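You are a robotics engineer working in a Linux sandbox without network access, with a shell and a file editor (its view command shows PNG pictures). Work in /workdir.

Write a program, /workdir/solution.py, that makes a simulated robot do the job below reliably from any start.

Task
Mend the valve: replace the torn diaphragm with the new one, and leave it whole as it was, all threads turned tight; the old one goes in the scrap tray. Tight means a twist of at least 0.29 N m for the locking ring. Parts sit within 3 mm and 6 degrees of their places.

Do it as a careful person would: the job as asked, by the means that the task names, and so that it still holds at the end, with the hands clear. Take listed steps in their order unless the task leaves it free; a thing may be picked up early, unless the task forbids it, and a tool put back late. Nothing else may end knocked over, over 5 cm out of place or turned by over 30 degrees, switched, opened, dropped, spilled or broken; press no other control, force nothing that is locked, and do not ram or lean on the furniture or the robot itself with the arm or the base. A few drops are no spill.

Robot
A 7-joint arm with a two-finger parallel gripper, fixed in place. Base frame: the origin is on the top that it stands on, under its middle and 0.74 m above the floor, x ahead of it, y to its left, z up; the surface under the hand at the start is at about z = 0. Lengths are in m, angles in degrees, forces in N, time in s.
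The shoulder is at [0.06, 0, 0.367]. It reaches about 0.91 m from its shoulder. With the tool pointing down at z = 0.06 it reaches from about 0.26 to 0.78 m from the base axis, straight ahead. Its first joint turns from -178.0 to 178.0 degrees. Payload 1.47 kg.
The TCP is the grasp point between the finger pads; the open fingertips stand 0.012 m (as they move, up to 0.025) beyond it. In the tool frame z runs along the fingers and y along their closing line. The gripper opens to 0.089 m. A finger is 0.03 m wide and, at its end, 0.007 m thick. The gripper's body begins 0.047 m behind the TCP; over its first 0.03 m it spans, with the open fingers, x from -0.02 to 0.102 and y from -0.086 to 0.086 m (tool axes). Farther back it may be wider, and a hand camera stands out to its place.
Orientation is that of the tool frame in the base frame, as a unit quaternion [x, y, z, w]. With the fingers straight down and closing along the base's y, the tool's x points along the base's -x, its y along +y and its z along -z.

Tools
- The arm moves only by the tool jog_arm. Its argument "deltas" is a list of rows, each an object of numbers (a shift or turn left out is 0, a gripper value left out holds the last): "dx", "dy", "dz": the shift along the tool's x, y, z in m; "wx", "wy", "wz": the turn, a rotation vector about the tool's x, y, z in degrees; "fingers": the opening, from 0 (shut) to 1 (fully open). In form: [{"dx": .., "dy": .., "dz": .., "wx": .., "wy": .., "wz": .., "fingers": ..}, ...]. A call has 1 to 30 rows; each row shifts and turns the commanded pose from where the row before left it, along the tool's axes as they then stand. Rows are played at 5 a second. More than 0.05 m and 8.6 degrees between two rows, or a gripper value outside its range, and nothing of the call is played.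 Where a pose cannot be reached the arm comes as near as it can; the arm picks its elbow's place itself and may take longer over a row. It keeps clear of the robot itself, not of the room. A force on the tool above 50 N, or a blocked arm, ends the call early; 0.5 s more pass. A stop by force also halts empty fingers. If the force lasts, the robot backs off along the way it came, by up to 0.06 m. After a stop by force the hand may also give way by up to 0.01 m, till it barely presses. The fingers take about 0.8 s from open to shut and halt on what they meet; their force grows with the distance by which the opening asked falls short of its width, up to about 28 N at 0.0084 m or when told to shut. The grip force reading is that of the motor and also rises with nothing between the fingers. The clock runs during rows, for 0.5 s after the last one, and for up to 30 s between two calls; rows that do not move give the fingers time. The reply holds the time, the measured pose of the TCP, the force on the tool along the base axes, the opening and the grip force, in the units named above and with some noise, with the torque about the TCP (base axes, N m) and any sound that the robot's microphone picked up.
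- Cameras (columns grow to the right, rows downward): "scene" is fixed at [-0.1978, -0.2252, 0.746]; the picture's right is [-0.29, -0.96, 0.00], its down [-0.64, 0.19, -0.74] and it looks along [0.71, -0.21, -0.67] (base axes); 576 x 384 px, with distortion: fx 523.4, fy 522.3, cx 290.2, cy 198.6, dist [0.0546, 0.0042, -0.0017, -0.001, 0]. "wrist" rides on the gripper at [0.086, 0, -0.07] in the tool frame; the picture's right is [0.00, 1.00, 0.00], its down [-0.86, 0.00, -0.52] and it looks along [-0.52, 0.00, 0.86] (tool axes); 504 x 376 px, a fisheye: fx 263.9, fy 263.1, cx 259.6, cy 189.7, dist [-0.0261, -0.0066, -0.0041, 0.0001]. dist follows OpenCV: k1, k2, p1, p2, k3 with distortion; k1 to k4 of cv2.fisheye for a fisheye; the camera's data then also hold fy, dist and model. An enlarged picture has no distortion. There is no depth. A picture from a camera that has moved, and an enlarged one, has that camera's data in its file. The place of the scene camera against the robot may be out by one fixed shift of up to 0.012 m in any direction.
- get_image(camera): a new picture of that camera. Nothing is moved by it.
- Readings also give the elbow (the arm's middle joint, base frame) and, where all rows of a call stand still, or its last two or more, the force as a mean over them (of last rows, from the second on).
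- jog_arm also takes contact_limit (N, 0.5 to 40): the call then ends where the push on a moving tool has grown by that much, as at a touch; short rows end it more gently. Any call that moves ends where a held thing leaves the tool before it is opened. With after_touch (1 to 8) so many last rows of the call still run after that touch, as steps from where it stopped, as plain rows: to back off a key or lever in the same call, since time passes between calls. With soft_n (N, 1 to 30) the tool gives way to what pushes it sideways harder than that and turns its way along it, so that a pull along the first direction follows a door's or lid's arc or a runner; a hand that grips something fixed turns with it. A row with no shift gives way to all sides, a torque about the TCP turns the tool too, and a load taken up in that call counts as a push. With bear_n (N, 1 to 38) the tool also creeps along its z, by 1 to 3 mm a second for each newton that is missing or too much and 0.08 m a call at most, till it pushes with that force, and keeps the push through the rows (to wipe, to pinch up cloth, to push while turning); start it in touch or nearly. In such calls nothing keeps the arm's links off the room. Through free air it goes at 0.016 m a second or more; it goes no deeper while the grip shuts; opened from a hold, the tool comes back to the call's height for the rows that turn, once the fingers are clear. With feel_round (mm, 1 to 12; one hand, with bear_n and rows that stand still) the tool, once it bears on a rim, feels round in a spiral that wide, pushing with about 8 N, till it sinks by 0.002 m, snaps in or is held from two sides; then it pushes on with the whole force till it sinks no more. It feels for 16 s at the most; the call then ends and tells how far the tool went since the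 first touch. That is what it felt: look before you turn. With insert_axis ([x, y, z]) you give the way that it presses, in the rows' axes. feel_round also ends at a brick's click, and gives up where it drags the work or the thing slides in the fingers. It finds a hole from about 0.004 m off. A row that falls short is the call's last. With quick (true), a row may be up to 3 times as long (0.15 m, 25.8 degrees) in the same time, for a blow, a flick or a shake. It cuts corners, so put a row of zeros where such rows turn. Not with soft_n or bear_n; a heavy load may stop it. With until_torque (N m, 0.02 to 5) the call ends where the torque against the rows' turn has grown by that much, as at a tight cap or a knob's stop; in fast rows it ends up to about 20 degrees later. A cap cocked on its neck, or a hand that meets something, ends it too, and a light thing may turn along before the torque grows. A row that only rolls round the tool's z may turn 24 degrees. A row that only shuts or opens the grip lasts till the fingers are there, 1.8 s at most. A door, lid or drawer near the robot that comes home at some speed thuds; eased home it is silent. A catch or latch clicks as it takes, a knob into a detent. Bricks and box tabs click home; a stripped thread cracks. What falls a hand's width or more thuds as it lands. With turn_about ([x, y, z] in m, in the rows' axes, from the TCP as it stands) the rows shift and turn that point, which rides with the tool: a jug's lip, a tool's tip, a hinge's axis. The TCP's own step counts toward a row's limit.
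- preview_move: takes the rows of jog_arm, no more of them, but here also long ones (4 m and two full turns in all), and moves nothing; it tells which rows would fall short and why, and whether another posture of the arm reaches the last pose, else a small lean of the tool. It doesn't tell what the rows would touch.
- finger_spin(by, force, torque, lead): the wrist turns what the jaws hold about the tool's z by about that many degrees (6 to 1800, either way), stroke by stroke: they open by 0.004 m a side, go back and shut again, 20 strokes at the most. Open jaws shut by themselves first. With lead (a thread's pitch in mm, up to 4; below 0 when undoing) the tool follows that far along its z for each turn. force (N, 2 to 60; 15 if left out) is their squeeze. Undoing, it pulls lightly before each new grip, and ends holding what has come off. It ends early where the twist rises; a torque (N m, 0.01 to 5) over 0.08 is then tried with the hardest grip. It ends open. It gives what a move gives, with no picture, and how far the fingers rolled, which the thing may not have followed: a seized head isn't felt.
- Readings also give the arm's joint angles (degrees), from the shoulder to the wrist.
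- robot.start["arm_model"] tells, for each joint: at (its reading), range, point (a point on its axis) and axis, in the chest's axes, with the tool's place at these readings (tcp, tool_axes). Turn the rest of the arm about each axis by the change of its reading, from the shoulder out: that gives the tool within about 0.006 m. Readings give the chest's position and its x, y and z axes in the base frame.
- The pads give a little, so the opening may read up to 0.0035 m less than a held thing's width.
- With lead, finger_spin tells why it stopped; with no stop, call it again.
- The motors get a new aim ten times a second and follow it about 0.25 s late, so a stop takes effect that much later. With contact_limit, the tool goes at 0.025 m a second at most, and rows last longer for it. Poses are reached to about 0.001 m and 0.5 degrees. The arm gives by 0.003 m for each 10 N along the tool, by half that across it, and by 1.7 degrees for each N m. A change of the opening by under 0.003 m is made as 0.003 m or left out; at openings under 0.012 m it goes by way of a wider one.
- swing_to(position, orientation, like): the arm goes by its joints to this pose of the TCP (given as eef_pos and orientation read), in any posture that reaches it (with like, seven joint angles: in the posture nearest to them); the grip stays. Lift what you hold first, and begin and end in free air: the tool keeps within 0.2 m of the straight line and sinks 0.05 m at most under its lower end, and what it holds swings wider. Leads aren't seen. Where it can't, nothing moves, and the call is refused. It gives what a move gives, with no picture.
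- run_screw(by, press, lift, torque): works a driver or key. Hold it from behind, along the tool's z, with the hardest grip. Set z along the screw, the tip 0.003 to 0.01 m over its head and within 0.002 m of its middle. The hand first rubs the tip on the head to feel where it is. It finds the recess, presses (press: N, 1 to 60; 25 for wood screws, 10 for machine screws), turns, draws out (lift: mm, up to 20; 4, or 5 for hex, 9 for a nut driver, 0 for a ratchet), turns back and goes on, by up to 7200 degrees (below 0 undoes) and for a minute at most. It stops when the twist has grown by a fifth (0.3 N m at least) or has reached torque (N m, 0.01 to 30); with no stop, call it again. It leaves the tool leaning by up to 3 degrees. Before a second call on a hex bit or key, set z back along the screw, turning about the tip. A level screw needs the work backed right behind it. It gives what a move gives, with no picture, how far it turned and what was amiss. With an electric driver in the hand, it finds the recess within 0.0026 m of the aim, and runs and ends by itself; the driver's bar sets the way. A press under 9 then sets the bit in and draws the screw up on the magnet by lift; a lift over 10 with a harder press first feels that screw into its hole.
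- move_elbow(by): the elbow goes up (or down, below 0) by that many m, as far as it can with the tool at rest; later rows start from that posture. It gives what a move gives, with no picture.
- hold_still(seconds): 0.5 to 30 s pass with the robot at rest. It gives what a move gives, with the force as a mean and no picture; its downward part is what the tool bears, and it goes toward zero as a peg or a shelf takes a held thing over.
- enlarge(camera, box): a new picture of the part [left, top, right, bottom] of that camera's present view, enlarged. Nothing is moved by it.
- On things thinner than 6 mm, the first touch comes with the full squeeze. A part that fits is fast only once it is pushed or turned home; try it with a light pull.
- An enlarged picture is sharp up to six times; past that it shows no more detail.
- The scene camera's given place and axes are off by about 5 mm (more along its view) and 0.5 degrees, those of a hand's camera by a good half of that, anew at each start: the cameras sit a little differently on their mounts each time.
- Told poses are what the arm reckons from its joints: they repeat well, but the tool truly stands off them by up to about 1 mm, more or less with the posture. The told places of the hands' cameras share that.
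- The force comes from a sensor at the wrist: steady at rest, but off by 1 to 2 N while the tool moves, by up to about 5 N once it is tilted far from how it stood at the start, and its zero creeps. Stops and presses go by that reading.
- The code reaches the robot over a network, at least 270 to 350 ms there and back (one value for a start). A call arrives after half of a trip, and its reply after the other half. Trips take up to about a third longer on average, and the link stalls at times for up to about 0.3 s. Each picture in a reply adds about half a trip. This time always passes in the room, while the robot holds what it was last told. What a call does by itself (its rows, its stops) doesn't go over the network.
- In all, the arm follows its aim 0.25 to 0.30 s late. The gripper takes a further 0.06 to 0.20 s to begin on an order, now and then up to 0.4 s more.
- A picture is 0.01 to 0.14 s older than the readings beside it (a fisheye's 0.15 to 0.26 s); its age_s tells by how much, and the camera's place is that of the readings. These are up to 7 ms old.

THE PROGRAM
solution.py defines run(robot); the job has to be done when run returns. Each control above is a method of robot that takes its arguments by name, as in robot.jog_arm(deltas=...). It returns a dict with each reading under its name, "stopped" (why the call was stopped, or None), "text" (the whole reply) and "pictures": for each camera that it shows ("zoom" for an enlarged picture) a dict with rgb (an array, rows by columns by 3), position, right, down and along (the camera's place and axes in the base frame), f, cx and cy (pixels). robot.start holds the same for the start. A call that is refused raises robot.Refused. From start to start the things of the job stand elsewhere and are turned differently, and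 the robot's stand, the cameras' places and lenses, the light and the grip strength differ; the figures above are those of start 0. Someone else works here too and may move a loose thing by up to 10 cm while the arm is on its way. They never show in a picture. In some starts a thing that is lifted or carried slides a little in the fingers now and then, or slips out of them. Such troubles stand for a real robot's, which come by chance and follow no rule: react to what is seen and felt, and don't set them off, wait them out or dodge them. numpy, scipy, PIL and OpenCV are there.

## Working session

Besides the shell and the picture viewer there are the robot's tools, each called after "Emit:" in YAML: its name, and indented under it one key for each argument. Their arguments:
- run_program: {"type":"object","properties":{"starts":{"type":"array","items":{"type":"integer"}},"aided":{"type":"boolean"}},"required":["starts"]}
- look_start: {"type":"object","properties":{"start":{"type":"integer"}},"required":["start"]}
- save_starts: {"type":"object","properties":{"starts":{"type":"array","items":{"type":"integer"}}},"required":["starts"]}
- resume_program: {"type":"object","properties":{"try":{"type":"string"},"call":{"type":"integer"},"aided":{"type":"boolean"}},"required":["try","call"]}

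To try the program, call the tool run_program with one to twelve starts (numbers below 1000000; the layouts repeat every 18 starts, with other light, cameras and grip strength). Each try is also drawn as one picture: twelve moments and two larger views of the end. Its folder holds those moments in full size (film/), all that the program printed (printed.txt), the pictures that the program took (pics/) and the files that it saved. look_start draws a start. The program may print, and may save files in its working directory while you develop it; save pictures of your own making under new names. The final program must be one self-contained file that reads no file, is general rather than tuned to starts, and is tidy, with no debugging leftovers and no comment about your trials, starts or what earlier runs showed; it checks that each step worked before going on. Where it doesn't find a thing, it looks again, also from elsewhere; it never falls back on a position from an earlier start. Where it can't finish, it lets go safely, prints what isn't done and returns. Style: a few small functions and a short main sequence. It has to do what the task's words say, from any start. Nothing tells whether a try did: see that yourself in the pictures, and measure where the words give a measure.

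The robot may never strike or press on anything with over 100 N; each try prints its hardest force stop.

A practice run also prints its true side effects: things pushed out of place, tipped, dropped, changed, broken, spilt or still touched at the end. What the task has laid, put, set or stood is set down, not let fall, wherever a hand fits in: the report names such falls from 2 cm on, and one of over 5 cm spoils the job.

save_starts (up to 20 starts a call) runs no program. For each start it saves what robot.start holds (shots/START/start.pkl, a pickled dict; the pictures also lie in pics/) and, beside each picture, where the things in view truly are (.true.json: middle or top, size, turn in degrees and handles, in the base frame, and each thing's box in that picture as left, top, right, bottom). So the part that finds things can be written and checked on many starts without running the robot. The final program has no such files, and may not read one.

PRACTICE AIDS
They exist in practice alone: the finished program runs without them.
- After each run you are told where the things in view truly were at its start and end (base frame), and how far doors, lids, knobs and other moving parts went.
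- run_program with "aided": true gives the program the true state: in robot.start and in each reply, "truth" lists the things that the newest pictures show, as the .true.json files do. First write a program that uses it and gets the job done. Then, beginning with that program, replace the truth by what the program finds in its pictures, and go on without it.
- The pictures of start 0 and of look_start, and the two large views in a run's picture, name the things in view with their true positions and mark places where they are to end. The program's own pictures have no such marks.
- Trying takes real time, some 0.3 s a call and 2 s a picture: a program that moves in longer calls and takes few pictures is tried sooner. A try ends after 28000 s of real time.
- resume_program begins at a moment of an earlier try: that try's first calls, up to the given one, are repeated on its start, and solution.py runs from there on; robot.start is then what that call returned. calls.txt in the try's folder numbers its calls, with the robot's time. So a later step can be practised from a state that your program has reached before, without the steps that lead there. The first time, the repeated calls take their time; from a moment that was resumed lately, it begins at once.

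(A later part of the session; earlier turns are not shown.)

```bash
cd /workdir; ls; wc -l my/core.py; cat my/build.sh; cat my/sum.sh; cat my/nsum.sh; sed -n 1,330p my/core.py
```

```text
my
pics
runs
shots
solution.py
start0
1196 my/core.py
#!/bin/bash
# usage: my/build.sh 'extra python'
cd /workdir; cat my/core.py my/dev.py > solution.py; echo "$1" >> solution.py; python3 -c "import solution"; rm -f log.txt
#!/bin/bash
for d in "$@"; do echo "== $d"; grep -E "TROUBLE|INJECT|FOUND|STANDUP|END|${X:-NOTHING}" $d/log.txt | cut -c1-${W:-150} | head -${N:-40}; tail -2 $d/printed.txt | cut -c1-150; done
#!/bin/bash
for d in "$@"; do echo; echo -n "== $d"; grep -E "INJECT|FOUND|STANDUP|TROUBLE" $d/log.txt | grep -v slipped | sed -E 's/(valve|support|locking) //; s/ diaphragm//; s/^(FOUND [a-z]+ [0-9]+) \[[^]]*\]/\1/; s/bearing -?[0-9]+ //; s/\.[0-9]([] ])/\1/g; s/^STANDUP.*/SU/; s/^FOUND/F/; s/tilt /t/; s/^TROUBLE/T/; s/ call [0-9]+//' | awk '/^INJECT/{printf "\n%s", substr($0,8); next}{printf " | %s", $0}' | cut -c1-${W:-420}; done
"""Mend the valve: take it apart, scrap the torn diaphragm, and rebuild it round the new one.

All parts are round. They are located by drawing their known shapes onto the edges in the hand
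camera's pictures. Lengths are in m and angles in degrees, unless a comment says otherwise.
"""
from contextlib import suppress
from dataclasses import dataclass

import cv2
import numpy as np
from scipy.optimize import least_squares
from scipy.spatial.transform import Rotation as Rot

MM = 0.001
UP = np.array([0.0, 0.0, 1.0])
FLAT = np.array([1.0, 1.0, 0.0])


class Trouble(Exception):
    """A step did not work."""


# ---------------------------------------------------------------- geometry

def unit(v):
    return v / np.maximum(np.linalg.norm(v, axis=-1, keepdims=True), 1e-12)


def apart(a, b):
    """The level distance between points."""
    return np.linalg.norm((a - b) * FLAT, axis=-1)


def heading(angle):
    return np.stack([np.cos(np.radians(angle)), np.sin(np.radians(angle)), 0.0 * angle], -1)


def bearing(v):
    return np.degrees(np.arctan2(v[1], v[0]))


def grid(half, step):
    """A level square of points round the origin."""
    s = np.arange(-round(half / step), round(half / step) + 1) * step
    return np.dstack([*np.meshgrid(s, s), np.zeros((len(s), len(s)))])


class Pose:
    """The place of a part's foot, or of the TCP, and how it is turned."""

    def __init__(self, pos, rot=Rot.identity()):
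        self.pos, self.rot = np.array(pos, float), rot
        self.axis = rot.apply(UP)
        self.tilt = np.degrees(np.arccos(np.clip(self.axis[2], -1, 1)))

    def world(self, points):
        return points @ self.rot.as_matrix().T + self.pos

    def local(self, points):
        return (points - self.pos) @ self.rot.as_matrix()

    def __mul__(self, other):
        return Pose(self.world(other.pos), self.rot * other.rot)

    def inv(self):
        return Pose(self.local(np.zeros(3)), self.rot.inv())


# ---------------------------------------------------------------- shapes

class Turned:
    """A body of revolution, given by closed sections of (radius, height) in mm."""
    vagueness = 0.003   # by what share it may look larger or smaller than it is
    shows_tilt = True   # whether its outline tells a small tilt
    proof = 0.5         # the share of its outline that a picture must bear out

    def __init__(self, *sections):
        self.sections = [np.array(s) * MM for s in sections]
        r, z = self.corners = np.vstack(self.sections).T
        self.radius, self.height, self.waist = r.max(), z.max(), z[r == r.max()].mean()
        solid = np.zeros((700, 400), np.uint8)
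        for section in self.sections:
            cv2.fillPoly(solid, [np.round(section * 1e4 + [0, 100]).astype(np.int32)], 1)
        self.solid = cv2.erode(solid, np.ones((5, 5))) > 0
        rows, columns = np.nonzero(solid)
        mass_height = np.average(rows - 100, weights=columns) / 1e4
        self.topples = np.degrees(np.arctan2(self.radius, mass_height))     # from this tilt on

    def holds(self, p):
        r = np.minimum(np.hypot(p[..., 0], p[..., 1]) * 1e4, 399)
        return self.solid[np.clip(p[..., 2] * 1e4 + 100, 0, 699).astype(int), r.astype(int)]

    def middle(self, pose):
        return pose.world(self.height / 2 * UP)

    def dip(self, tilt):
        """How far it reaches below the middle of its foot when tilted."""
        r, z = self.corners
        return np.max(r * np.sin(np.radians(tilt)) - z * np.cos(np.radians(tilt)))

    def resting(self, spot, tilt, towards):
        """Its pose on the table with its axis tilted towards a bearing."""
        return Pose(spot + self.dip(tilt) * UP, Rot.from_rotvec(tilt * heading(towards + 90), degrees=True))

    def edges(self, eye, gap):
        """Points and directions along the rims, and along the flanks' outlines as seen from eye."""
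        points, along = [], []
        for section in self.sections:
            for (r, z), (r1, z1) in zip(section, np.roll(section, -1, 0)):
                out = heading(np.linspace(0, 360, int(2 * np.pi * r / gap), endpoint=False))
                points.append(r * out + z * UP)
                along.append(np.cross(UP, out))
                if min(r, r1) > 0 and abs(z1 - z) > gap:
                    cos = (r + (r1 - r) * (eye[2] - z) / (z1 - z)) / apart(eye, 0)
                    share = np.arange(gap / 2, abs(z1 - z), gap)[:, None] / abs(z1 - z)
                    for side in (-1, 1) if abs(cos) < 1 else ():
                        out = heading(bearing(eye) + side * np.degrees(np.arccos(cos)))
                        flank = (r1 - r) * out + (z1 - z) * UP
                        points.append(r * out + z * UP + share * flank)
                        along.append(0 * share + unit(flank))
        return np.vstack(points), np.vstack(along)


class Coil(Turned):
    """A coil spring, sizes in mm: a tube that shows its two flat end turns, and from the side all four."""
    vagueness, shows_tilt, proof = 0.03, False, 0.45

    def __init__(self, radius, wire, height):
        inner, outer = radius - 0.6 * wire, radius + 0.6 * wire
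        super().__init__([(inner, wire), (outer, wire), (outer, height - wire), (inner, height - wire)])
        self.mid, self.wire = radius * MM, wire * MM
        self.radius, self.height = self.mid + self.wire, height * MM

    def edges(self, eye, gap):
        turn = self.mid * heading(np.arange(0, 360, np.degrees(gap / self.mid)))
        count = 2 if abs(eye[2]) > apart(eye, 0) else 4
        line = np.vstack([turn + z * UP for z in np.linspace(self.wire, self.height - self.wire, count)])
        along = unit(np.cross(UP, line))
        side = self.wire * unit(np.cross(along, line - eye))
        return np.vstack([line + side, line - side]), np.vstack([along, along])


class Ribs(Turned):
    """The flank of a ribbed body, as close lines along its axis: from the side they show better than its outline."""

    def edges(self, eye, gap):
        turn = self.radius * heading(np.arange(0.0, 360, 3))
        points = np.vstack([turn + z * UP for z in np.linspace(gap, self.height - gap, 5)])
        return points, 0 * points + UP


class Squeezed:
    """A soft shape, narrowed along its y by the fingers."""
    vagueness, shows_tilt = 0.03, True

    def __init__(self, shape, factor):
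        self.shape, self.scale = shape, np.array([1, factor, 1])

    def holds(self, p):
        return self.shape.holds(p / self.scale)

    def edges(self, eye, gap):
        points, along = self.shape.edges(eye / self.scale, gap)
        return points * self.scale, unit(along * self.scale)


class Jaws:
    """The two fingers at some opening, in the tool's frame."""

    def __init__(self, opening):
        self.opening = opening
        self.tip = np.interp(opening, [0, 0.018, 0.04, 0.062, 0.089], [0.025, 0.0257, 0.0247, 0.021, 0.0125])

    def holds(self, p):
        beside, behind = abs(p[..., 1]) - self.opening / 2, self.tip - p[..., 2]
        return (abs(p[..., 0]) < 0.015) & (behind > 0) & (beside > 0) & (beside < 0.008 + 0.008 * (behind > 0.016))


@dataclass(eq=False)
class Part:
    name: str
    shape: Turned
    width: float    # between the fingers that hold it
    opening: float  # of the fingers that go round it
    tips: float     # height of the fingertips over its foot
    seat: float     # height of its foot over the valve's seat, when fitted
    mouth: float    # that height where it begins to go on
    toppled: tuple  # the tilts at which it may lie after a fall
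    likeness: float  # from which a picture from high above leaves no doubt that it shows the part


def raised(section, by):
    return [(r, z + by) for r, z in section]


DIAPHRAGM_SECTION = [(0, 0), (19.3, 0), (20.55, 1), (20.55, 4), (6, 4), (6, 20.5), (4.5, 22), (0, 22)]
PLATE_SECTION = [(6.3, 0), (19.45, 0), (19.45, 3), (9, 3), (9, 14), (6.3, 14)]
RING_SECTION = [(26.5, 0), (28.5, 0), (28.5, 23), (27.5, 24), (20.9, 24), (20.9, 15), (26.5, 15)]
BONNET_SECTION = [(0, 3), (21, 0), (25.35, 0), (25.35, 5), (20, 5), (19, 17), (16, 20), (12.95, 20), (12.95, 25.5),
                  (12.95, 33.9), (12.95, 39.4), (11.45, 41), (5, 41), (1.9, 41), (0, 41)]
BODY = Turned([(0, -4), (25.3, -4), (25.3, 6), (22.4, 6), (21.4, 5), (21.4, 0), (9, 0), (6.9, 0), (0, 0)])
WHOLE_VALVE = Turned(raised(BONNET_SECTION, 6), raised(RING_SECTION, -4))

TORN = Part('torn diaphragm', Turned(DIAPHRAGM_SECTION), 0.010, 0.028, 0.009, 0.0, 0.006, (131,), 1.0)
NEW = Part('new diaphragm', Turned(DIAPHRAGM_SECTION), 0.010, 0.028, 0.009, 0.0, 0.006, (131,), 0.9)
PLATE = Part('support plate', Turned(PLATE_SECTION), 0.018, 0.032, 0.005, 0.004, 0.022, (133, 180), 0.85)
SPRING = Part('valve spring', Coil(11.25, 0.8, 14), 0.0248, 0.038, 0.002, 0.007, 0.020, (90,), 0.66)
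BONNET = Part('valve bonnet', Turned(BONNET_SECTION), 0.026, 0.044, 0.021, 0.006, 0.022, (110, 180), 0.82)
RING = Part('locking ring', Turned(RING_SECTION), 0.0595, 0.076, 0.002, -0.004, 0.012, (90, 180), 0.88)

STACK = [NEW, TORN, PLATE, SPRING, BONNET, RING]

# What each part has to be centred on as it goes in; None is the valve's body.
GUIDES = {NEW: [None], PLATE: [NEW], SPRING: [NEW, PLATE], BONNET: [None], RING: [None, BONNET]}

STEM = 0.012
SEAT_HEIGHT = 0.066     # of the valve's seat over the table
PIPE_HEIGHT = 0.042     # of the pipe's axis
BOARD_HEIGHT = 0.014
THREAD, PITCH = 0.006, 0.0025
TIGHT = 0.4             # N m, with a margin over the 0.29 asked
TRAY_SIZE, TRAY_RIM, TRAY_FLOOR = np.array([0.10, 0.13]), 0.024, 0.004
TOPPLED = 20            # the tilt from which a part has to be stood up before it can be taken
LEANING = (10, 20, 30, 40, 55, 70, 85, 100, 115, 150, 165, 180)  # tilts of a part that has fallen against something
SHOULDER = np.array([0.06, 0.0, 0.367])
REACH = 0.705           # level, from the shoulder, with the tool pointing down
WRIST = 0.247           # how far it is behind the TCP
OPEN_DEPTH = 0.10       # how far behind the valve the wrist goes without need; the cameras see little there
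HALFWAY = 0.17          # a height that the TCP reaches even with the arm stretched
LOOKOUT = 0.34          # a height of the TCP that clears all that stands on the table


def covers(upper, lower):
    """Whether the one part can come to sit on or round the other."""
    return STACK.index(upper) > STACK.index(lower) and upper is not TORN


# ---------------------------------------------------------------- seeing

class View:
    """A picture with its camera; mount is the camera's shift and turn (rad) off its told place."""

    def __init__(self, picture, mount=np.zeros(6)):
        self.picture = picture
        axes = np.array([picture['right'], picture['down'], picture['along']]).T
        self.eye = picture['position'] + axes @ mount[:3]
        self.axes = axes @ Rot.from_rotvec(mount[3:]).as_matrix()
        self.rgb = cv2.GaussianBlur(picture['rgb'].astype(np.float32), (0, 0), 0.8)

    def project(self, points):
        lens, q = self.picture, (points - self.eye) @ self.axes
        xy = q[..., :2] / np.maximum(q[..., 2:], MM)
        if lens.get('model') == 'fisheye':
            angle = np.arctan(np.linalg.norm(xy, axis=-1, keepdims=True))
            xy = unit(xy) * angle * np.polyval([*lens['dist'][::-1], 1], angle ** 2)
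        return (xy * [lens['f'], lens.get('fy', lens['f'])] + [lens['cx'], lens['cy']]).astype(np.float32)

    def sample(self, points, image=None):
        """The colours at a table of points; black outside the picture."""
        return cv2.remap(self.rgb if image is None else image, self.project(points), None, cv2.INTER_LINEAR)

    def shows(self, points):
        uv = self.project(points)
        return ((uv > 2) & (uv < np.array(self.rgb.shape[1::-1]) - 3)).all(-1)

    def pixel(self, point):
        """The size of a pixel at that point."""
        side = unit(np.cross(self.axes[:, 1], point - self.eye))
        return MM / np.linalg.norm(self.project(point + MM * side) - self.project(point))

    def edge_map(self, blur):
        """The edges' directions as doubled angles, about 1 long on any clear edge."""
        gx, gy = (cv2.Sobel(self.rgb, cv2.CV_32F, *order, scale=1 / 8) for order in ((1, 0), (0, 1)))
        noise = (0.03 * (self.rgb.mean(2) + 40)) ** 2
        doubled = np.dstack([(gx * gx - gy * gy).sum(2), (2 * gx * gy).sum(2)])
        return cv2.GaussianBlur(doubled / ((gx * gx + gy * gy).sum(2) + noise)[..., None], (0, 0), blur)


def outline(view, shape, pose, others, gap):
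    """The shape's edges that neither it nor the other (shape, pose) pairs hide from the camera."""
    points, along = shape.edges(pose.local(view.eye), gap)
    points, along = pose.world(points), pose.rot.apply(along)
    rays = points[:, None] + unit(view.eye - points)[:, None] * np.arange(0.4, 60, 0.7)[:, None] * MM
    seen = np.ones(len(points), bool)
    for solid, place in [(shape, pose), *others]:
        seen &= ~solid.holds(place.local(rays)).any(1)
    return points[seen], along[seen]


def match(view, edge_map, shape, pose, shifts, others=()):
    """How well the shape's outline runs along the picture's edges at each shift from the pose."""
    points, along = outline(view, shape, pose, others, 3 * MM)
    if len(points) < 10:
        return np.zeros(len(shifts))
    u, v = unit(view.project(points + MM * along) - view.project(points)).T
    return (view.sample(points + shifts[:, None], edge_map) * np.c_[v * v - u * u, -2 * u * v]).sum(2).mean(1)


def nearest_edges(view, points, along, reach):
    """For each outline point: the way across it, how far that way the picture has an edge, and how clear."""
    across = unit(np.cross(along, points - view.eye))
    step = 0.7 * view.pixel(points.mean(0))
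    s = np.arange(-int(reach / step) - 2, int(reach / step) + 3) * step
    line = points[:, None] + across[:, None] * s[:, None]
    colour = np.mean([view.sample(line + along[:, None] * step * k) for k in (-2, 0, 2)], 0)
    slope = np.linalg.norm(colour[:, 2:] - colour[:, :-2], axis=2)
    before, peak, after, s = slope[:, :-2], slope[:, 1:-1], slope[:, 2:], s[2:-2]
    contrast = peak / (colour[:, 2:-2].mean(2) + 40)
    contrast *= (peak >= before) & (peak > after) & (contrast > 0.03) & view.shows(points)[:, None]
    best = np.arange(len(points)), (np.minimum(contrast, 0.3) ** 0.7 * np.exp(-(s / reach) ** 2)).argmax(1)
    nudge = (after - before)[best] / np.maximum(2 * (2 * peak - before - after)[best], 1e-6)
    return across, s[best[1]] + step * np.clip(nudge, -1, 1), np.minimum(contrast[best] / 0.1, 1)


def locate(view, shape, guess, side, rise, tilt, others=()):
    """Draw the shape's outline onto the picture's edges, from a guess that may be out by about side,
    rise and tilt. Returns the pose and the share of its outline that the picture bears out."""
    tilt = np.radians(tilt if shape.shows_tilt or guess.tilt > TOPPLED else 0.1)
    doubt = np.array([side, side, rise, tilt, tilt, shape.vagueness])
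    scale = max(MM, 3 * view.pixel(guess.pos))
    levels = np.arange(-int(rise / scale), int(rise / scale) + 1)[:, None] * 2 * scale * UP
    shifts = (grid(2 * side, scale / 2).reshape(-1, 1, 3) + levels).reshape(-1, 3)
    scores = match(view, view.edge_map(0.3 * scale / view.pixel(guess.pos)), shape, guess, shifts, others)
    moved = np.r_[shifts[np.argmax(scores - 0.004 * ((shifts / doubt[:3]) ** 2).sum(1))], 0, 0, 0]
    for reach in scale * np.array([1.3, 1.0, 0.7, 0.5, 0.4]):
        pose = Pose(guess.pos + moved[:3], guess.rot * Rot.from_rotvec([*moved[3:5], 0]))
        points, along = outline(view, shape, pose, others, 1.2 * MM)
        if len(points) < 20:
            return pose, 0.0
        across, offset, clear = nearest_edges(view, points, along, reach)
```

```bash
cd /workdir; sed -n 330,760p my/core.py
```

```text
        across, offset, clear = nearest_edges(view, points, along, reach)
        swell = (across * (points - points.mean(0))).sum(1)
        slopes = np.c_[across, guess.rot.inv().apply(np.cross(points - pose.pos, across))[:, :2], swell]
        wanted = offset + slopes[:, :5] @ moved[:5]
        for _ in range(5):
            weight = clear / (1 + (2 * (wanted - slopes @ moved) / reach) ** 2) ** 2
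            pull = slopes.T * weight * 300 / len(points) / reach ** 2
            moved = np.linalg.solve(pull @ slopes + np.diag(doubt ** -2), pull @ wanted)
    pose = Pose(guess.pos + moved[:3], guess.rot * Rot.from_rotvec([*moved[3:5], 0]))
    return pose, np.mean(clear * (abs(wanted - slopes @ moved) < reach / 2))


def candidates(view, shape, rests, half=0.0, tile=0.06):
    """Poses of the shape in a square round each of the poses in which it may rest, the likeliest first."""
    shifts, found = grid(tile / 2, 2 * MM).reshape(-1, 3), []
    edge_map = view.edge_map(max(MM / view.pixel(rests[0].pos), 0.3))
    for rest in rests:
        for middle in filter(view.shows, rest.pos + grid(half, tile).reshape(-1, 3)):
            scores = match(view, edge_map, shape, Pose(middle, rest.rot), shifts)
            found.append((scores.max(), Pose(middle + shifts[scores.argmax()], rest.rot)))
    return [pose for _, pose in sorted(found, key=lambda entry: -entry[0])]


def lumps(view, middle, radius, known):
    """Spots round a middle where a thing of that radius lies on its own, apart from the known
    cylinders (middle of the top, radius); the likeliest first."""
    step, level = 2 * MM, 0.008
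    cells = grid(0.22, step) + middle + level * UP
    grey = np.log(view.rgb.mean(2) + 40)
    detail = np.clip(abs(grey - cv2.GaussianBlur(grey, (0, 0), 1.5)) / 0.02 - 0.5, 0, 1)
    detail = view.sample(cells, cv2.GaussianBlur(detail, (0, 0), 1)) * (apart(cells, view.eye) < 0.29)
    for top, wide in known:
        for z in (0, top[2]):
            detail *= apart(cells + (view.eye - cells) * (z - level) / (view.eye[2] - level), top) > wide + 3 * MM
    inner, outer = (cv2.GaussianBlur(detail, (0, 0), scale * radius / step) for scale in (0.6, 1.5))
    score = inner - 1.5 * outer
    peaks = (score == cv2.dilate(score, np.ones([int(2 * radius / step)] * 2))) & (score > 0.04)
    return cells[peaks][np.argsort(-score[peaks])] * FLAT


def stands_out(view, shape, pose):
    """How much better the outline runs along the picture's edges at the pose than anywhere beside it."""
    shifts = np.vstack([0 * UP, 1.5 * shape.radius * heading(np.arange(0.0, 360, 5))])
    here, *beside = match(view, view.edge_map(0.6 * MM / view.pixel(pose.pos)), shape, pose, shifts)
    return here - max(beside)


def right_colour(view, part, pose):
    """The flat parts are alike in shape, but the plate is pale, and the new diaphragm is dark with a blue stem."""
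    flange = pose.world(0.015 * heading(np.arange(0.0, 360, 15)) + 0.002 * UP)
    shade = np.median(view.sample(flange[None])) / np.median(view.rgb)
    red, _, blue = np.median(view.sample(pose.world(grid(2 * MM, MM) + 0.02 * UP)), (0, 1))
    if part in (NEW, TORN) and pose.tilt < TOPPLED:
        return (blue > 1.4 * red) == (part is NEW)
    return shade > 0.5 if part is PLATE else shade < 0.85 or part is not NEW


def lying_poses(view, part, spot, others):
    """The poses in which the picture shows the part standing, lying or leaning near a spot, with their likeness."""
    shape, fits = part.shape, {}
    handicaps = {tilt: 0.2 for tilt in LEANING if shape.shows_tilt} | {tilt: 0 for tilt in part.toppled} | {0: 0.05}
    for tilt, handicap in handicaps.items():
        step, count = (360, 1) if tilt in (0, 180) else (15, 2) if handicap else (6, 6)
        rests = [shape.resting(spot, tilt, towards) for towards in np.arange(0.0, 360, step)]
        ribs = Ribs(RING_SECTION) if part is RING and abs(tilt - 90) < 40 else None
        for guess in candidates(view, ribs or shape, rests, tile=0.084)[:count]:
            pose, share = locate(view, shape, guess, 2 * MM, 2 * MM, 8 if tilt else 1, others)
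            sunk = max(spot[2] + shape.dip(pose.tilt) - pose.pos[2] - 0.5 * MM, 0)
            likeness = share + stands_out(view, shape, pose) - handicap - 80 * sunk
            if ribs:
                likeness += 3 * stands_out(view, ribs, pose)
            if likeness > 0.75 * part.likeness and right_colour(view, part, pose):
                fits[pose] = likeness
    return fits


def find_tray(view, near):
    """The red tray's middle, with x along its short side; None if the picture doesn't show it."""
    step = 2 * MM
    cells = grid(0.45, step) + near * FLAT + TRAY_RIM / 2 * UP
    red, green, blue = np.moveaxis(view.sample(cells), 2, 0)
    mask = ((red > 2 * green + 5) & (red > 1.6 * blue)).astype(np.uint8)
    mask = cv2.morphologyEx(mask, cv2.MORPH_OPEN, np.ones((3, 3)))
    for contour in cv2.findContours(mask, cv2.RETR_EXTERNAL, cv2.CHAIN_APPROX_SIMPLE)[0]:
        (x, y), size, angle = cv2.minAreaRect(contour)
        if (abs(np.sort(size) * step - TRAY_SIZE) < 0.018).all():
            middle = (cells[0, 0] + [x * step, y * step, 0]) * FLAT + TRAY_FLOOR * UP
            return Pose(middle, Rot.from_euler('z', angle + 90 * (size[0] > size[1]), degrees=True))


def pipe_bearing(view, valve):
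    """The direction through the valve in which the picture has a white line on a darker ground."""
    angles = np.arange(0.0, 180.0)
    lengths = np.r_[np.arange(-0.1, -0.055, 0.004), np.arange(0.055, 0.1, 0.004)]
    lines = valve * FLAT + PIPE_HEIGHT * UP + heading(angles)[:, None] * lengths[:, None]
    white = [view.sample(lines + heading(angles + 90)[:, None] * side).min(2).mean(1) for side in (-0.02, 0, 0.02)]
    return angles[np.argmax(2 * white[1] - white[0] - white[2])]


def clutter(view, spot):
    """The share of the table round a spot that doesn't look bare."""
    colour = view.sample(spot + grid(0.04, 0.004)) + 10
    table = np.median(view.rgb, (0, 1)) + 10
    shade = np.log(colour / table)
    stained = np.ptp(shade, axis=2) > 0.25
    edged = np.hypot(*np.gradient(shade.mean(2))) > 0.08
    return np.mean(stained | edged | (shade.mean(2) < -0.8))


# ---------------------------------------------------------------- the arm

def pointing_down(yaw, point):
    """The tool's turn for working at a point: straight down, or leaning where that is too far or too near."""
    too_far, too_near = max(apart(point, SHOULDER) - REACH, 0), max(0.275 - apart(point, 0), 0)
    lean = np.clip(too_far / 0.22 - too_near / 0.26, -0.5, 0.6) * unit(np.cross(point, UP))
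    return Rot.from_rotvec(lean) * Rot.from_euler('z', yaw, degrees=True) * Rot.from_quat([0, 1, 0, 0])


def pitch(angle):
    """A turn of the hand about its closing line, which raises the camera."""
    return Rot.from_euler('y', angle, degrees=True)


def outwards(point, spin=0):
    """The tool's turn at a point, spun from the wrist's mid-turn, where the camera is away from the robot."""
    return pointing_down(bearing(point) + 180 + spin, point)


def in_reach(hand):
    """Whether the arm's length and the wrist's turn allow a pose of the hand."""
    wrist = Pose(hand.world(-WRIST * UP), hand.rot)
    x, y, z = wrist.local(SHOULDER)
    roll = (bearing(hand.pos) - bearing(hand.rot.apply([1, 0, 0])) + 180) % 360 - 180
    return np.hypot(np.hypot(x, y) - 0.076, z) < 0.64 and apart(wrist.pos, 0) > 0.265 and abs(roll) < 165


def lookout(point):
    """The place high over the table that is nearest to a point and easy to reach."""
    return unit(point * FLAT) * np.clip(apart(point, 0), 0.33, 0.68) + LOOKOUT * UP


class Arm:
    """The robot's controls, in the base frame."""

    def __init__(self, robot):
        self.robot, self.reply = robot, robot.start
        self.aim = self.start = self.tool
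        self.mount = np.zeros(6)
        self.held = self.lost_at = None

    @property
    def tool(self):
        return Pose(self.reply['eef_pos'], Rot.from_quat(self.reply['orientation']))

    @property
    def width(self):
        return self.reply['gripper_width']

    @property
    def wound_up(self):
        """Whether the upper arm or the forearm has rolled far from the relaxed posture."""
        return max(abs(self.reply['joint angles'][joint]) for joint in (2, 4)) > 25

    def jog(self, rows, **options):
        """Play rows. True if a guard among the options stopped them."""
        self.reply = self.robot.jog_arm(deltas=rows, **options)
        stopped = self.reply['stopped']
        if stopped or 'bear_n' in options:
            turned = 'bear_n' in options or any(row.get('wz') for row in rows)
            self.aim = Pose(self.tool.pos, self.tool.rot if turned else self.aim.rot)
        if 'out of reach' in self.reply['text']:
            self.aim = self.tool
            raise Trouble('the arm does not reach there')
        if self.held and abs(self.width - self.held.width) > 0.004:
            part, self.held, self.lost_at = self.held, None, self.tool.pos
            raise Trouble(f'the {part.name} slipped out of the fingers')
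        if stopped and 'asked' not in stopped and 'feel_round' not in options:
            raise Trouble(f'the arm was stopped: {stopped}')
        return bool(stopped)

    def move(self, pos=None, rot=None, step=0.03, turn=8, **guard):
        """Go straight to a pose. True if a guard stopped the move."""
        goal = Pose(self.aim.pos if pos is None else pos, self.aim.rot if rot is None else rot)
        shift, twist = goal.pos - self.aim.pos, (self.aim.rot.inv() * goal.rot).as_rotvec(degrees=True)
        count = int(np.ceil(max(np.linalg.norm(shift) / step, np.linalg.norm(twist) / turn) - 1e-3))
        twist = np.where(abs(twist) < 1e-3, 0, twist)
        rows = []
        for i in range(count):
            now = self.aim.rot * Rot.from_rotvec(twist * i / count, degrees=True)
            values = np.r_[now.inv().apply(shift), twist] / count
            rows.append(dict(zip(('dx', 'dy', 'dz', 'wx', 'wy', 'wz'), values.tolist())))
        self.aim = goal
        return any(self.jog(rows[i:i + 30], **guard) for i in range(0, count, 30))

    def settle(self, pos, within=0.4 * MM):
        """Go to a point, and take out what the joints' play leaves over."""
        self.move(pos)
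        for _ in range(6):
            error = pos - self.tool.pos
            if apart(error, 0) < within and abs(error[2]) < MM:
                break
            self.move(self.aim.pos + 0.6 * error, step=0.01)

    def lower_to(self, height, step=2 * MM, force=3):
        """Go straight down to a height. True if the tool touched something on the way."""
        return self.move(self.aim.pos + (height - self.tool.pos[2]) * UP, step=step, contact_limit=force)

    def rise_to(self, height):
        if height > self.aim.pos[2] + MM:
            self.move(self.aim.pos * FLAT + height * UP, step=0.01 if self.held else 0.02)

    def climb(self):
        """Go high over the table, drawing the arm in on the way if it is stretched."""
        if self.aim.pos[2] < LOOKOUT - 0.01:
            self.rise_to(HALFWAY)
            self.move(lookout(self.aim.pos), step=0.02)

    def fingers(self, opening):
        if opening:
            self.held = None
        self.jog([{'fingers': opening / 0.089}])

    def swing(self, pos, yaw):
        """Go to a place high over the table in a relaxed posture, after rising as far as this posture allows."""
        with suppress(Trouble):
            self.climb()
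        rot, roll = pointing_down(yaw, pos), (bearing(pos) - yaw) % 360 - 180
        try:
            self.reply = self.robot.swing_to(position=pos.tolist(), orientation=rot.as_quat().tolist(),
                                             like=[float(bearing(pos)), 0, 0, 110, 0, 70, float(roll)])
            self.aim = self.tool
        except self.robot.Refused:
            self.move(pos, rot)

    def picture(self):
        return View(self.robot.get_image(camera='wrist')['pictures']['wrist'], self.mount)

    def zoom(self, point, half):
        """An enlarged picture of what lies within half of a point, taken with the hand camera at rest."""
        lens = self.robot.start['pictures']['wrist']
        size = np.array(lens['rgb'].shape[1::-1])
        for _ in range(3):
            self.reply = self.robot.hold_still(seconds=0.5)
            since = self.tool * self.start.inv()
            axes = {name: since.rot.apply(lens[name]) for name in ('right', 'down', 'along')}
            camera = View({**lens, **axes, 'position': since.world(lens['position'])}, self.mount)
            middle, span = np.clip(camera.project(point), 0, size), max(half / camera.pixel(point), 42)
            box = np.clip([middle - span, middle + span], 0, size).astype(int).ravel().tolist()
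            view = View(self.robot.enlarge(camera='wrist', box=box)['pictures']['zoom'], self.mount)
            if np.linalg.norm(view.eye - camera.eye) < 0.8 * MM:
                break
        return view


# ---------------------------------------------------------------- the bench

class Bench:
    """What is known of the things on the table, and how to get about among them."""

    def __init__(self, robot):
        self.arm = Arm(robot)
        self.valve = self.tray = self.overview = None
        self.yaw = 0.0          # the hand's usual turn, with its camera on the valve's open side
        self.places = {}        # the last known pose of each part that is neither held nor lost
        self.in_hand = None     # the held part's pose in the tool's frame
        self.shunned = []       # spots on the table that are better not used again
        self.blocked = []       # poses in which the hand met something on its way down

    def in_valve(self, part):
        return part in self.places and apart(self.places[part].pos, self.valve) < 0.02

    def in_tray(self, pose):
        return (abs(self.tray.local(pose.pos)[:2]) < TRAY_SIZE / 2 - 0.015).all()

    def obstacles(self, but=None):
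        """Upright cylinders round all that is known to stand about: (middle of the top, radius)."""
        foot = self.valve * FLAT
        things = [(self.valve + BODY.height * UP, BODY.radius)]
        things += [(foot + s * heading(self.yaw + 90) + top * UP, radius)
                   for s in np.arange(-0.11, 0.12, 0.02) for top, radius in ((0.02, 0.045), (0.062, 0.022))]
        things += [(self.tray.world(np.r_[TRAY_SIZE * [x, y] * 0.46, TRAY_RIM]), 0.008)
                   for x, y, _ in grid(1, 0.2).reshape(-1, 3) if max(abs(x), abs(y)) > 0.9]
        return things + [(part.shape.middle(pose) + part.shape.height / 2 * UP, part.shape.radius)
                         for part, pose in self.places.items() if part is not but]

    def travel(self, pos, rot):
        """Go to a pose, over all that is known to stand about. True if the hand met something on the way down."""
        arm = self.arm
        arm.rise_to(pos[2])
        if apart(pos, arm.aim.pos) > 0.01 or (rot * arm.aim.rot.inv()).magnitude() > 0.1:
            hanging = self.in_hand.pos[2] if arm.held else Jaws(arm.width).tip
            arm.rise_to(max(top[2] for top, _ in self.obstacles()) + hanging + 0.015)
        spot, height = pos * FLAT, arm.aim.pos[2]
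        over, *down = [lookout(pos), spot + HALFWAY * UP, pos] if height > 0.3 else [spot + height * UP, pos]
        arm.move(over, rot)
        met = any(arm.move(point, step=0.01, contact_limit=5) for point in down)
        if met:
            self.blocked.append(arm.aim)
        return met

    def room(self, part, hand):
        """How far the open hand at a pose stays clear of all but the part; 6 mm count as plenty."""
        for stop in self.blocked:
            beneath = apart(hand.pos, stop.pos) < max(0.004, 0.2 * (stop.pos - hand.pos)[2])
            if beneath and (hand.rot * stop.rot.inv()).magnitude() < 0.3:
                return -1
        tops, radii = map(np.array, zip(*self.obstacles(but=part)))
        x, y, z = hand.local(tops).T
        half, tip = self.arm.width / 2, Jaws(self.arm.width).tip
        boxes = [(-0.015, 0.015, half + 0.01, tip + 0.003), (-0.018, 0.018, half + 0.03, tip - 0.025),
                 (-0.025, 0.102, 0.086, -0.047)]
        gaps = [np.maximum(np.hypot(x - np.clip(x, back, front), y - np.clip(y, -side, side)) - radii, z - end)
                for back, front, side, end in boxes]
        too_deep = max((hand.world(-WRIST * UP) - self.valve) @ heading(self.yaw) - OPEN_DEPTH, 0)
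        return min(np.min(gaps), 0.006 - too_deep / 20)

    def roomiest_grip(self, part, tcp):
        """The turn and shift of the hand, near the usual, that leave it room round a part and its jaws level."""
        if self.in_valve(part):
            return pointing_down(self.yaw, tcp), 0 * UP
        rots = [pointing_down(self.yaw + turn, tcp) for turn in sorted(range(-45, 136, 15), key=abs)]
        asides = (0,) if part is RING else (0, 0.006, -0.006, 0.01, -0.01)
        hands = [Pose(tcp + rot.apply([aside, 0, 0]), rot) for aside in asides for rot in rots]

        def merit(hand):
            slope = abs(hand.rot.apply([0, 1, 0])[2])
            return in_reach(hand), round(self.room(part, hand) - apart(hand.pos, tcp) / 4 - slope / 30, 3)
        best = max(hands, key=merit)
        return best.rot, (best.pos - tcp) * FLAT

    def clearance(self, points, height=0.0):
        """How far points are from all that is known to stand about and to reach over a height."""
        tops, radii = map(np.array, zip(*self.obstacles()))
        return np.min(apart(points[..., None, :], tops) - radii + (tops[:, 2] < height), axis=-1)

    def free_spot(self, distance=0.0, tipping=False):
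        """A bare spot on the valve's open side, at about that distance from it. It has a free lane to the
        valve, or, for a hand that is to tip outwards there, towards the robot."""
        spots = self.valve * FLAT + grid(0.45, 0.015).reshape(-1, 3)
        depth, reach = (self.valve - spots) @ heading(self.yaw), apart(spots, 0)
        nearest, farthest = (0.48, 0.63) if tipping else (0.34, 0.71)
        spots = spots[(0.12 < depth) & (depth < 0.33) & (nearest < reach) & (reach < farthest)]
        spots = spots[self.clearance(spots) > 0.065]
        if not len(spots):
            raise Trouble('there is no room on the table')

        def cost(spot):
            end = spot - 0.14 * unit(spot) if tipping else self.valve + 0.09 * unit(spot - self.valve)
            tight = max(0.05 - self.clearance(np.linspace(spot, end, 9)).min(), 0)
            bad = 2 * clutter(self.overview, spot) + sum(apart(spot, other) < 0.07 for other in self.shunned)
            return abs(apart(spot, self.valve) - distance) + (20 if tipping else 3) * tight + bad
        return min(spots, key=cost)

    def in_the_way(self, part, pose):
        """What may hide a part at a pose from the camera."""
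        things = [(BODY, Pose(self.valve))]
        things += [(other.shape, place) for other, place in self.places.items() if other is not part]
        near = [(shape, place) for shape, place in things if apart(place.pos, pose.pos) < 0.08]
        return [(Jaws(self.arm.width), self.arm.tool), *near]

    def inspect(self, part, guess, side=3 * MM, rise=0.5 * MM, tilt=2):
        """Take a close picture of a part near a guess, and note where it is. None if it isn't there."""
        view = self.arm.zoom(part.shape.middle(guess), part.shape.radius + 0.016)
        pose, share = locate(view, part.shape, guess, side, rise, tilt, self.in_the_way(part, guess))
        if share > part.shape.proof and right_colour(view, part, pose):
            self.places[part] = pose
            return pose

    def look_from_above(self, *points):
        """Take the hand high up, as nearly over a point as it safely goes; of several, over the farthest."""
        back = heading(self.yaw)
        places = [lookout(point - max((point - self.valve) @ back - OPEN_DEPTH, 0) * back) for point in points]
        pos = max(places, key=lambda place: apart(place, self.arm.tool.pos))
        if self.arm.wound_up:
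            self.arm.swing(lookout(self.arm.tool.pos), self.yaw)
        self.arm.climb()
        self.arm.move(pos, pointing_down(self.yaw, pos))

    def lookouts(self, around):
        """Look down on one patch of the table after another, round a point."""
        for shift in [0 * UP, *(0.24 * heading(self.yaw + np.array([180.0, 120, -120, 60, -60, 0])))]:
            self.look_from_above(around + shift)
            yield (around + shift) * FLAT

    def nooks(self):
        """Spots where a part doesn't stand out: the ledges of the valve's board, beside other parts, and the valve."""
        board = Pose(self.valve * FLAT, Rot.from_euler('z', self.yaw, degrees=True))
        ledges = [[x, y, BOARD_HEIGHT] for x in (-0.04, 0.04) for y in (0.0, -0.08, 0.08)]
        parts = [pose.pos * FLAT for part, pose in self.places.items() if not self.in_valve(part)]
        return [*board.world(np.array(ledges)), *parts, self.valve + 0.003 * UP]


# ---------------------------------------------------------------- lost parts

def recognise(bench, part, spot):
    """The pose in which a close picture best shows the part near a spot, or None, and its likeness."""
    fits = lying_poses(bench.arm.zoom(spot, 0.06), part, spot, bench.in_the_way(part, Pose(spot)))
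    free = [pose for pose in fits if bench.clearance(part.shape.middle(pose), 2 * spot[2]) > -0.005]
    best = max(free, key=fits.get, default=None)
    return best, fits.get(best)


def sighting(bench, part, spot):
    """{pose: likeness} if the part shows near a spot from two places, else {}."""
    first, likeness = recognise(bench, part, spot)
    if first:
        middle = part.shape.middle(first)
        bench.look_from_above(*(middle + 0.08 * heading(np.arange(0.0, 360, 45))))
        second, again = recognise(bench, part, middle * FLAT + spot * UP)
        if second and apart(middle, part.shape.middle(second)) < 7 * MM:
            return {second: (likeness + again) / 2}
    return {}


def sightings(bench, part, around):
    """Look for a part on the table round a point, under other parts, in the valve, and at last in the nooks."""
    hideouts = [pose.pos * FLAT for other, pose in bench.places.items() if covers(other, part) and pose.pos[2] < 0.02]
    for patch in bench.lookouts(around):
        view = bench.arm.zoom(patch, 0.2)
        bench.tray = find_tray(view, patch) or bench.tray
        for spot in lumps(view, patch, part.shape.radius, bench.obstacles())[:3]:
            yield sighting(bench, part, spot)
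        for spot in filter(view.shows, [*hideouts, bench.valve + part.seat * UP]):
            if bench.inspect(part, Pose(spot), side=6 * MM, rise=2 * MM):
                yield {bench.places[part]: np.inf}
    for spot in bench.nooks():
        bench.look_from_above(spot + 0.05 * heading(bench.yaw))
        yield sighting(bench, part, spot)


def search(bench, part, around):
```

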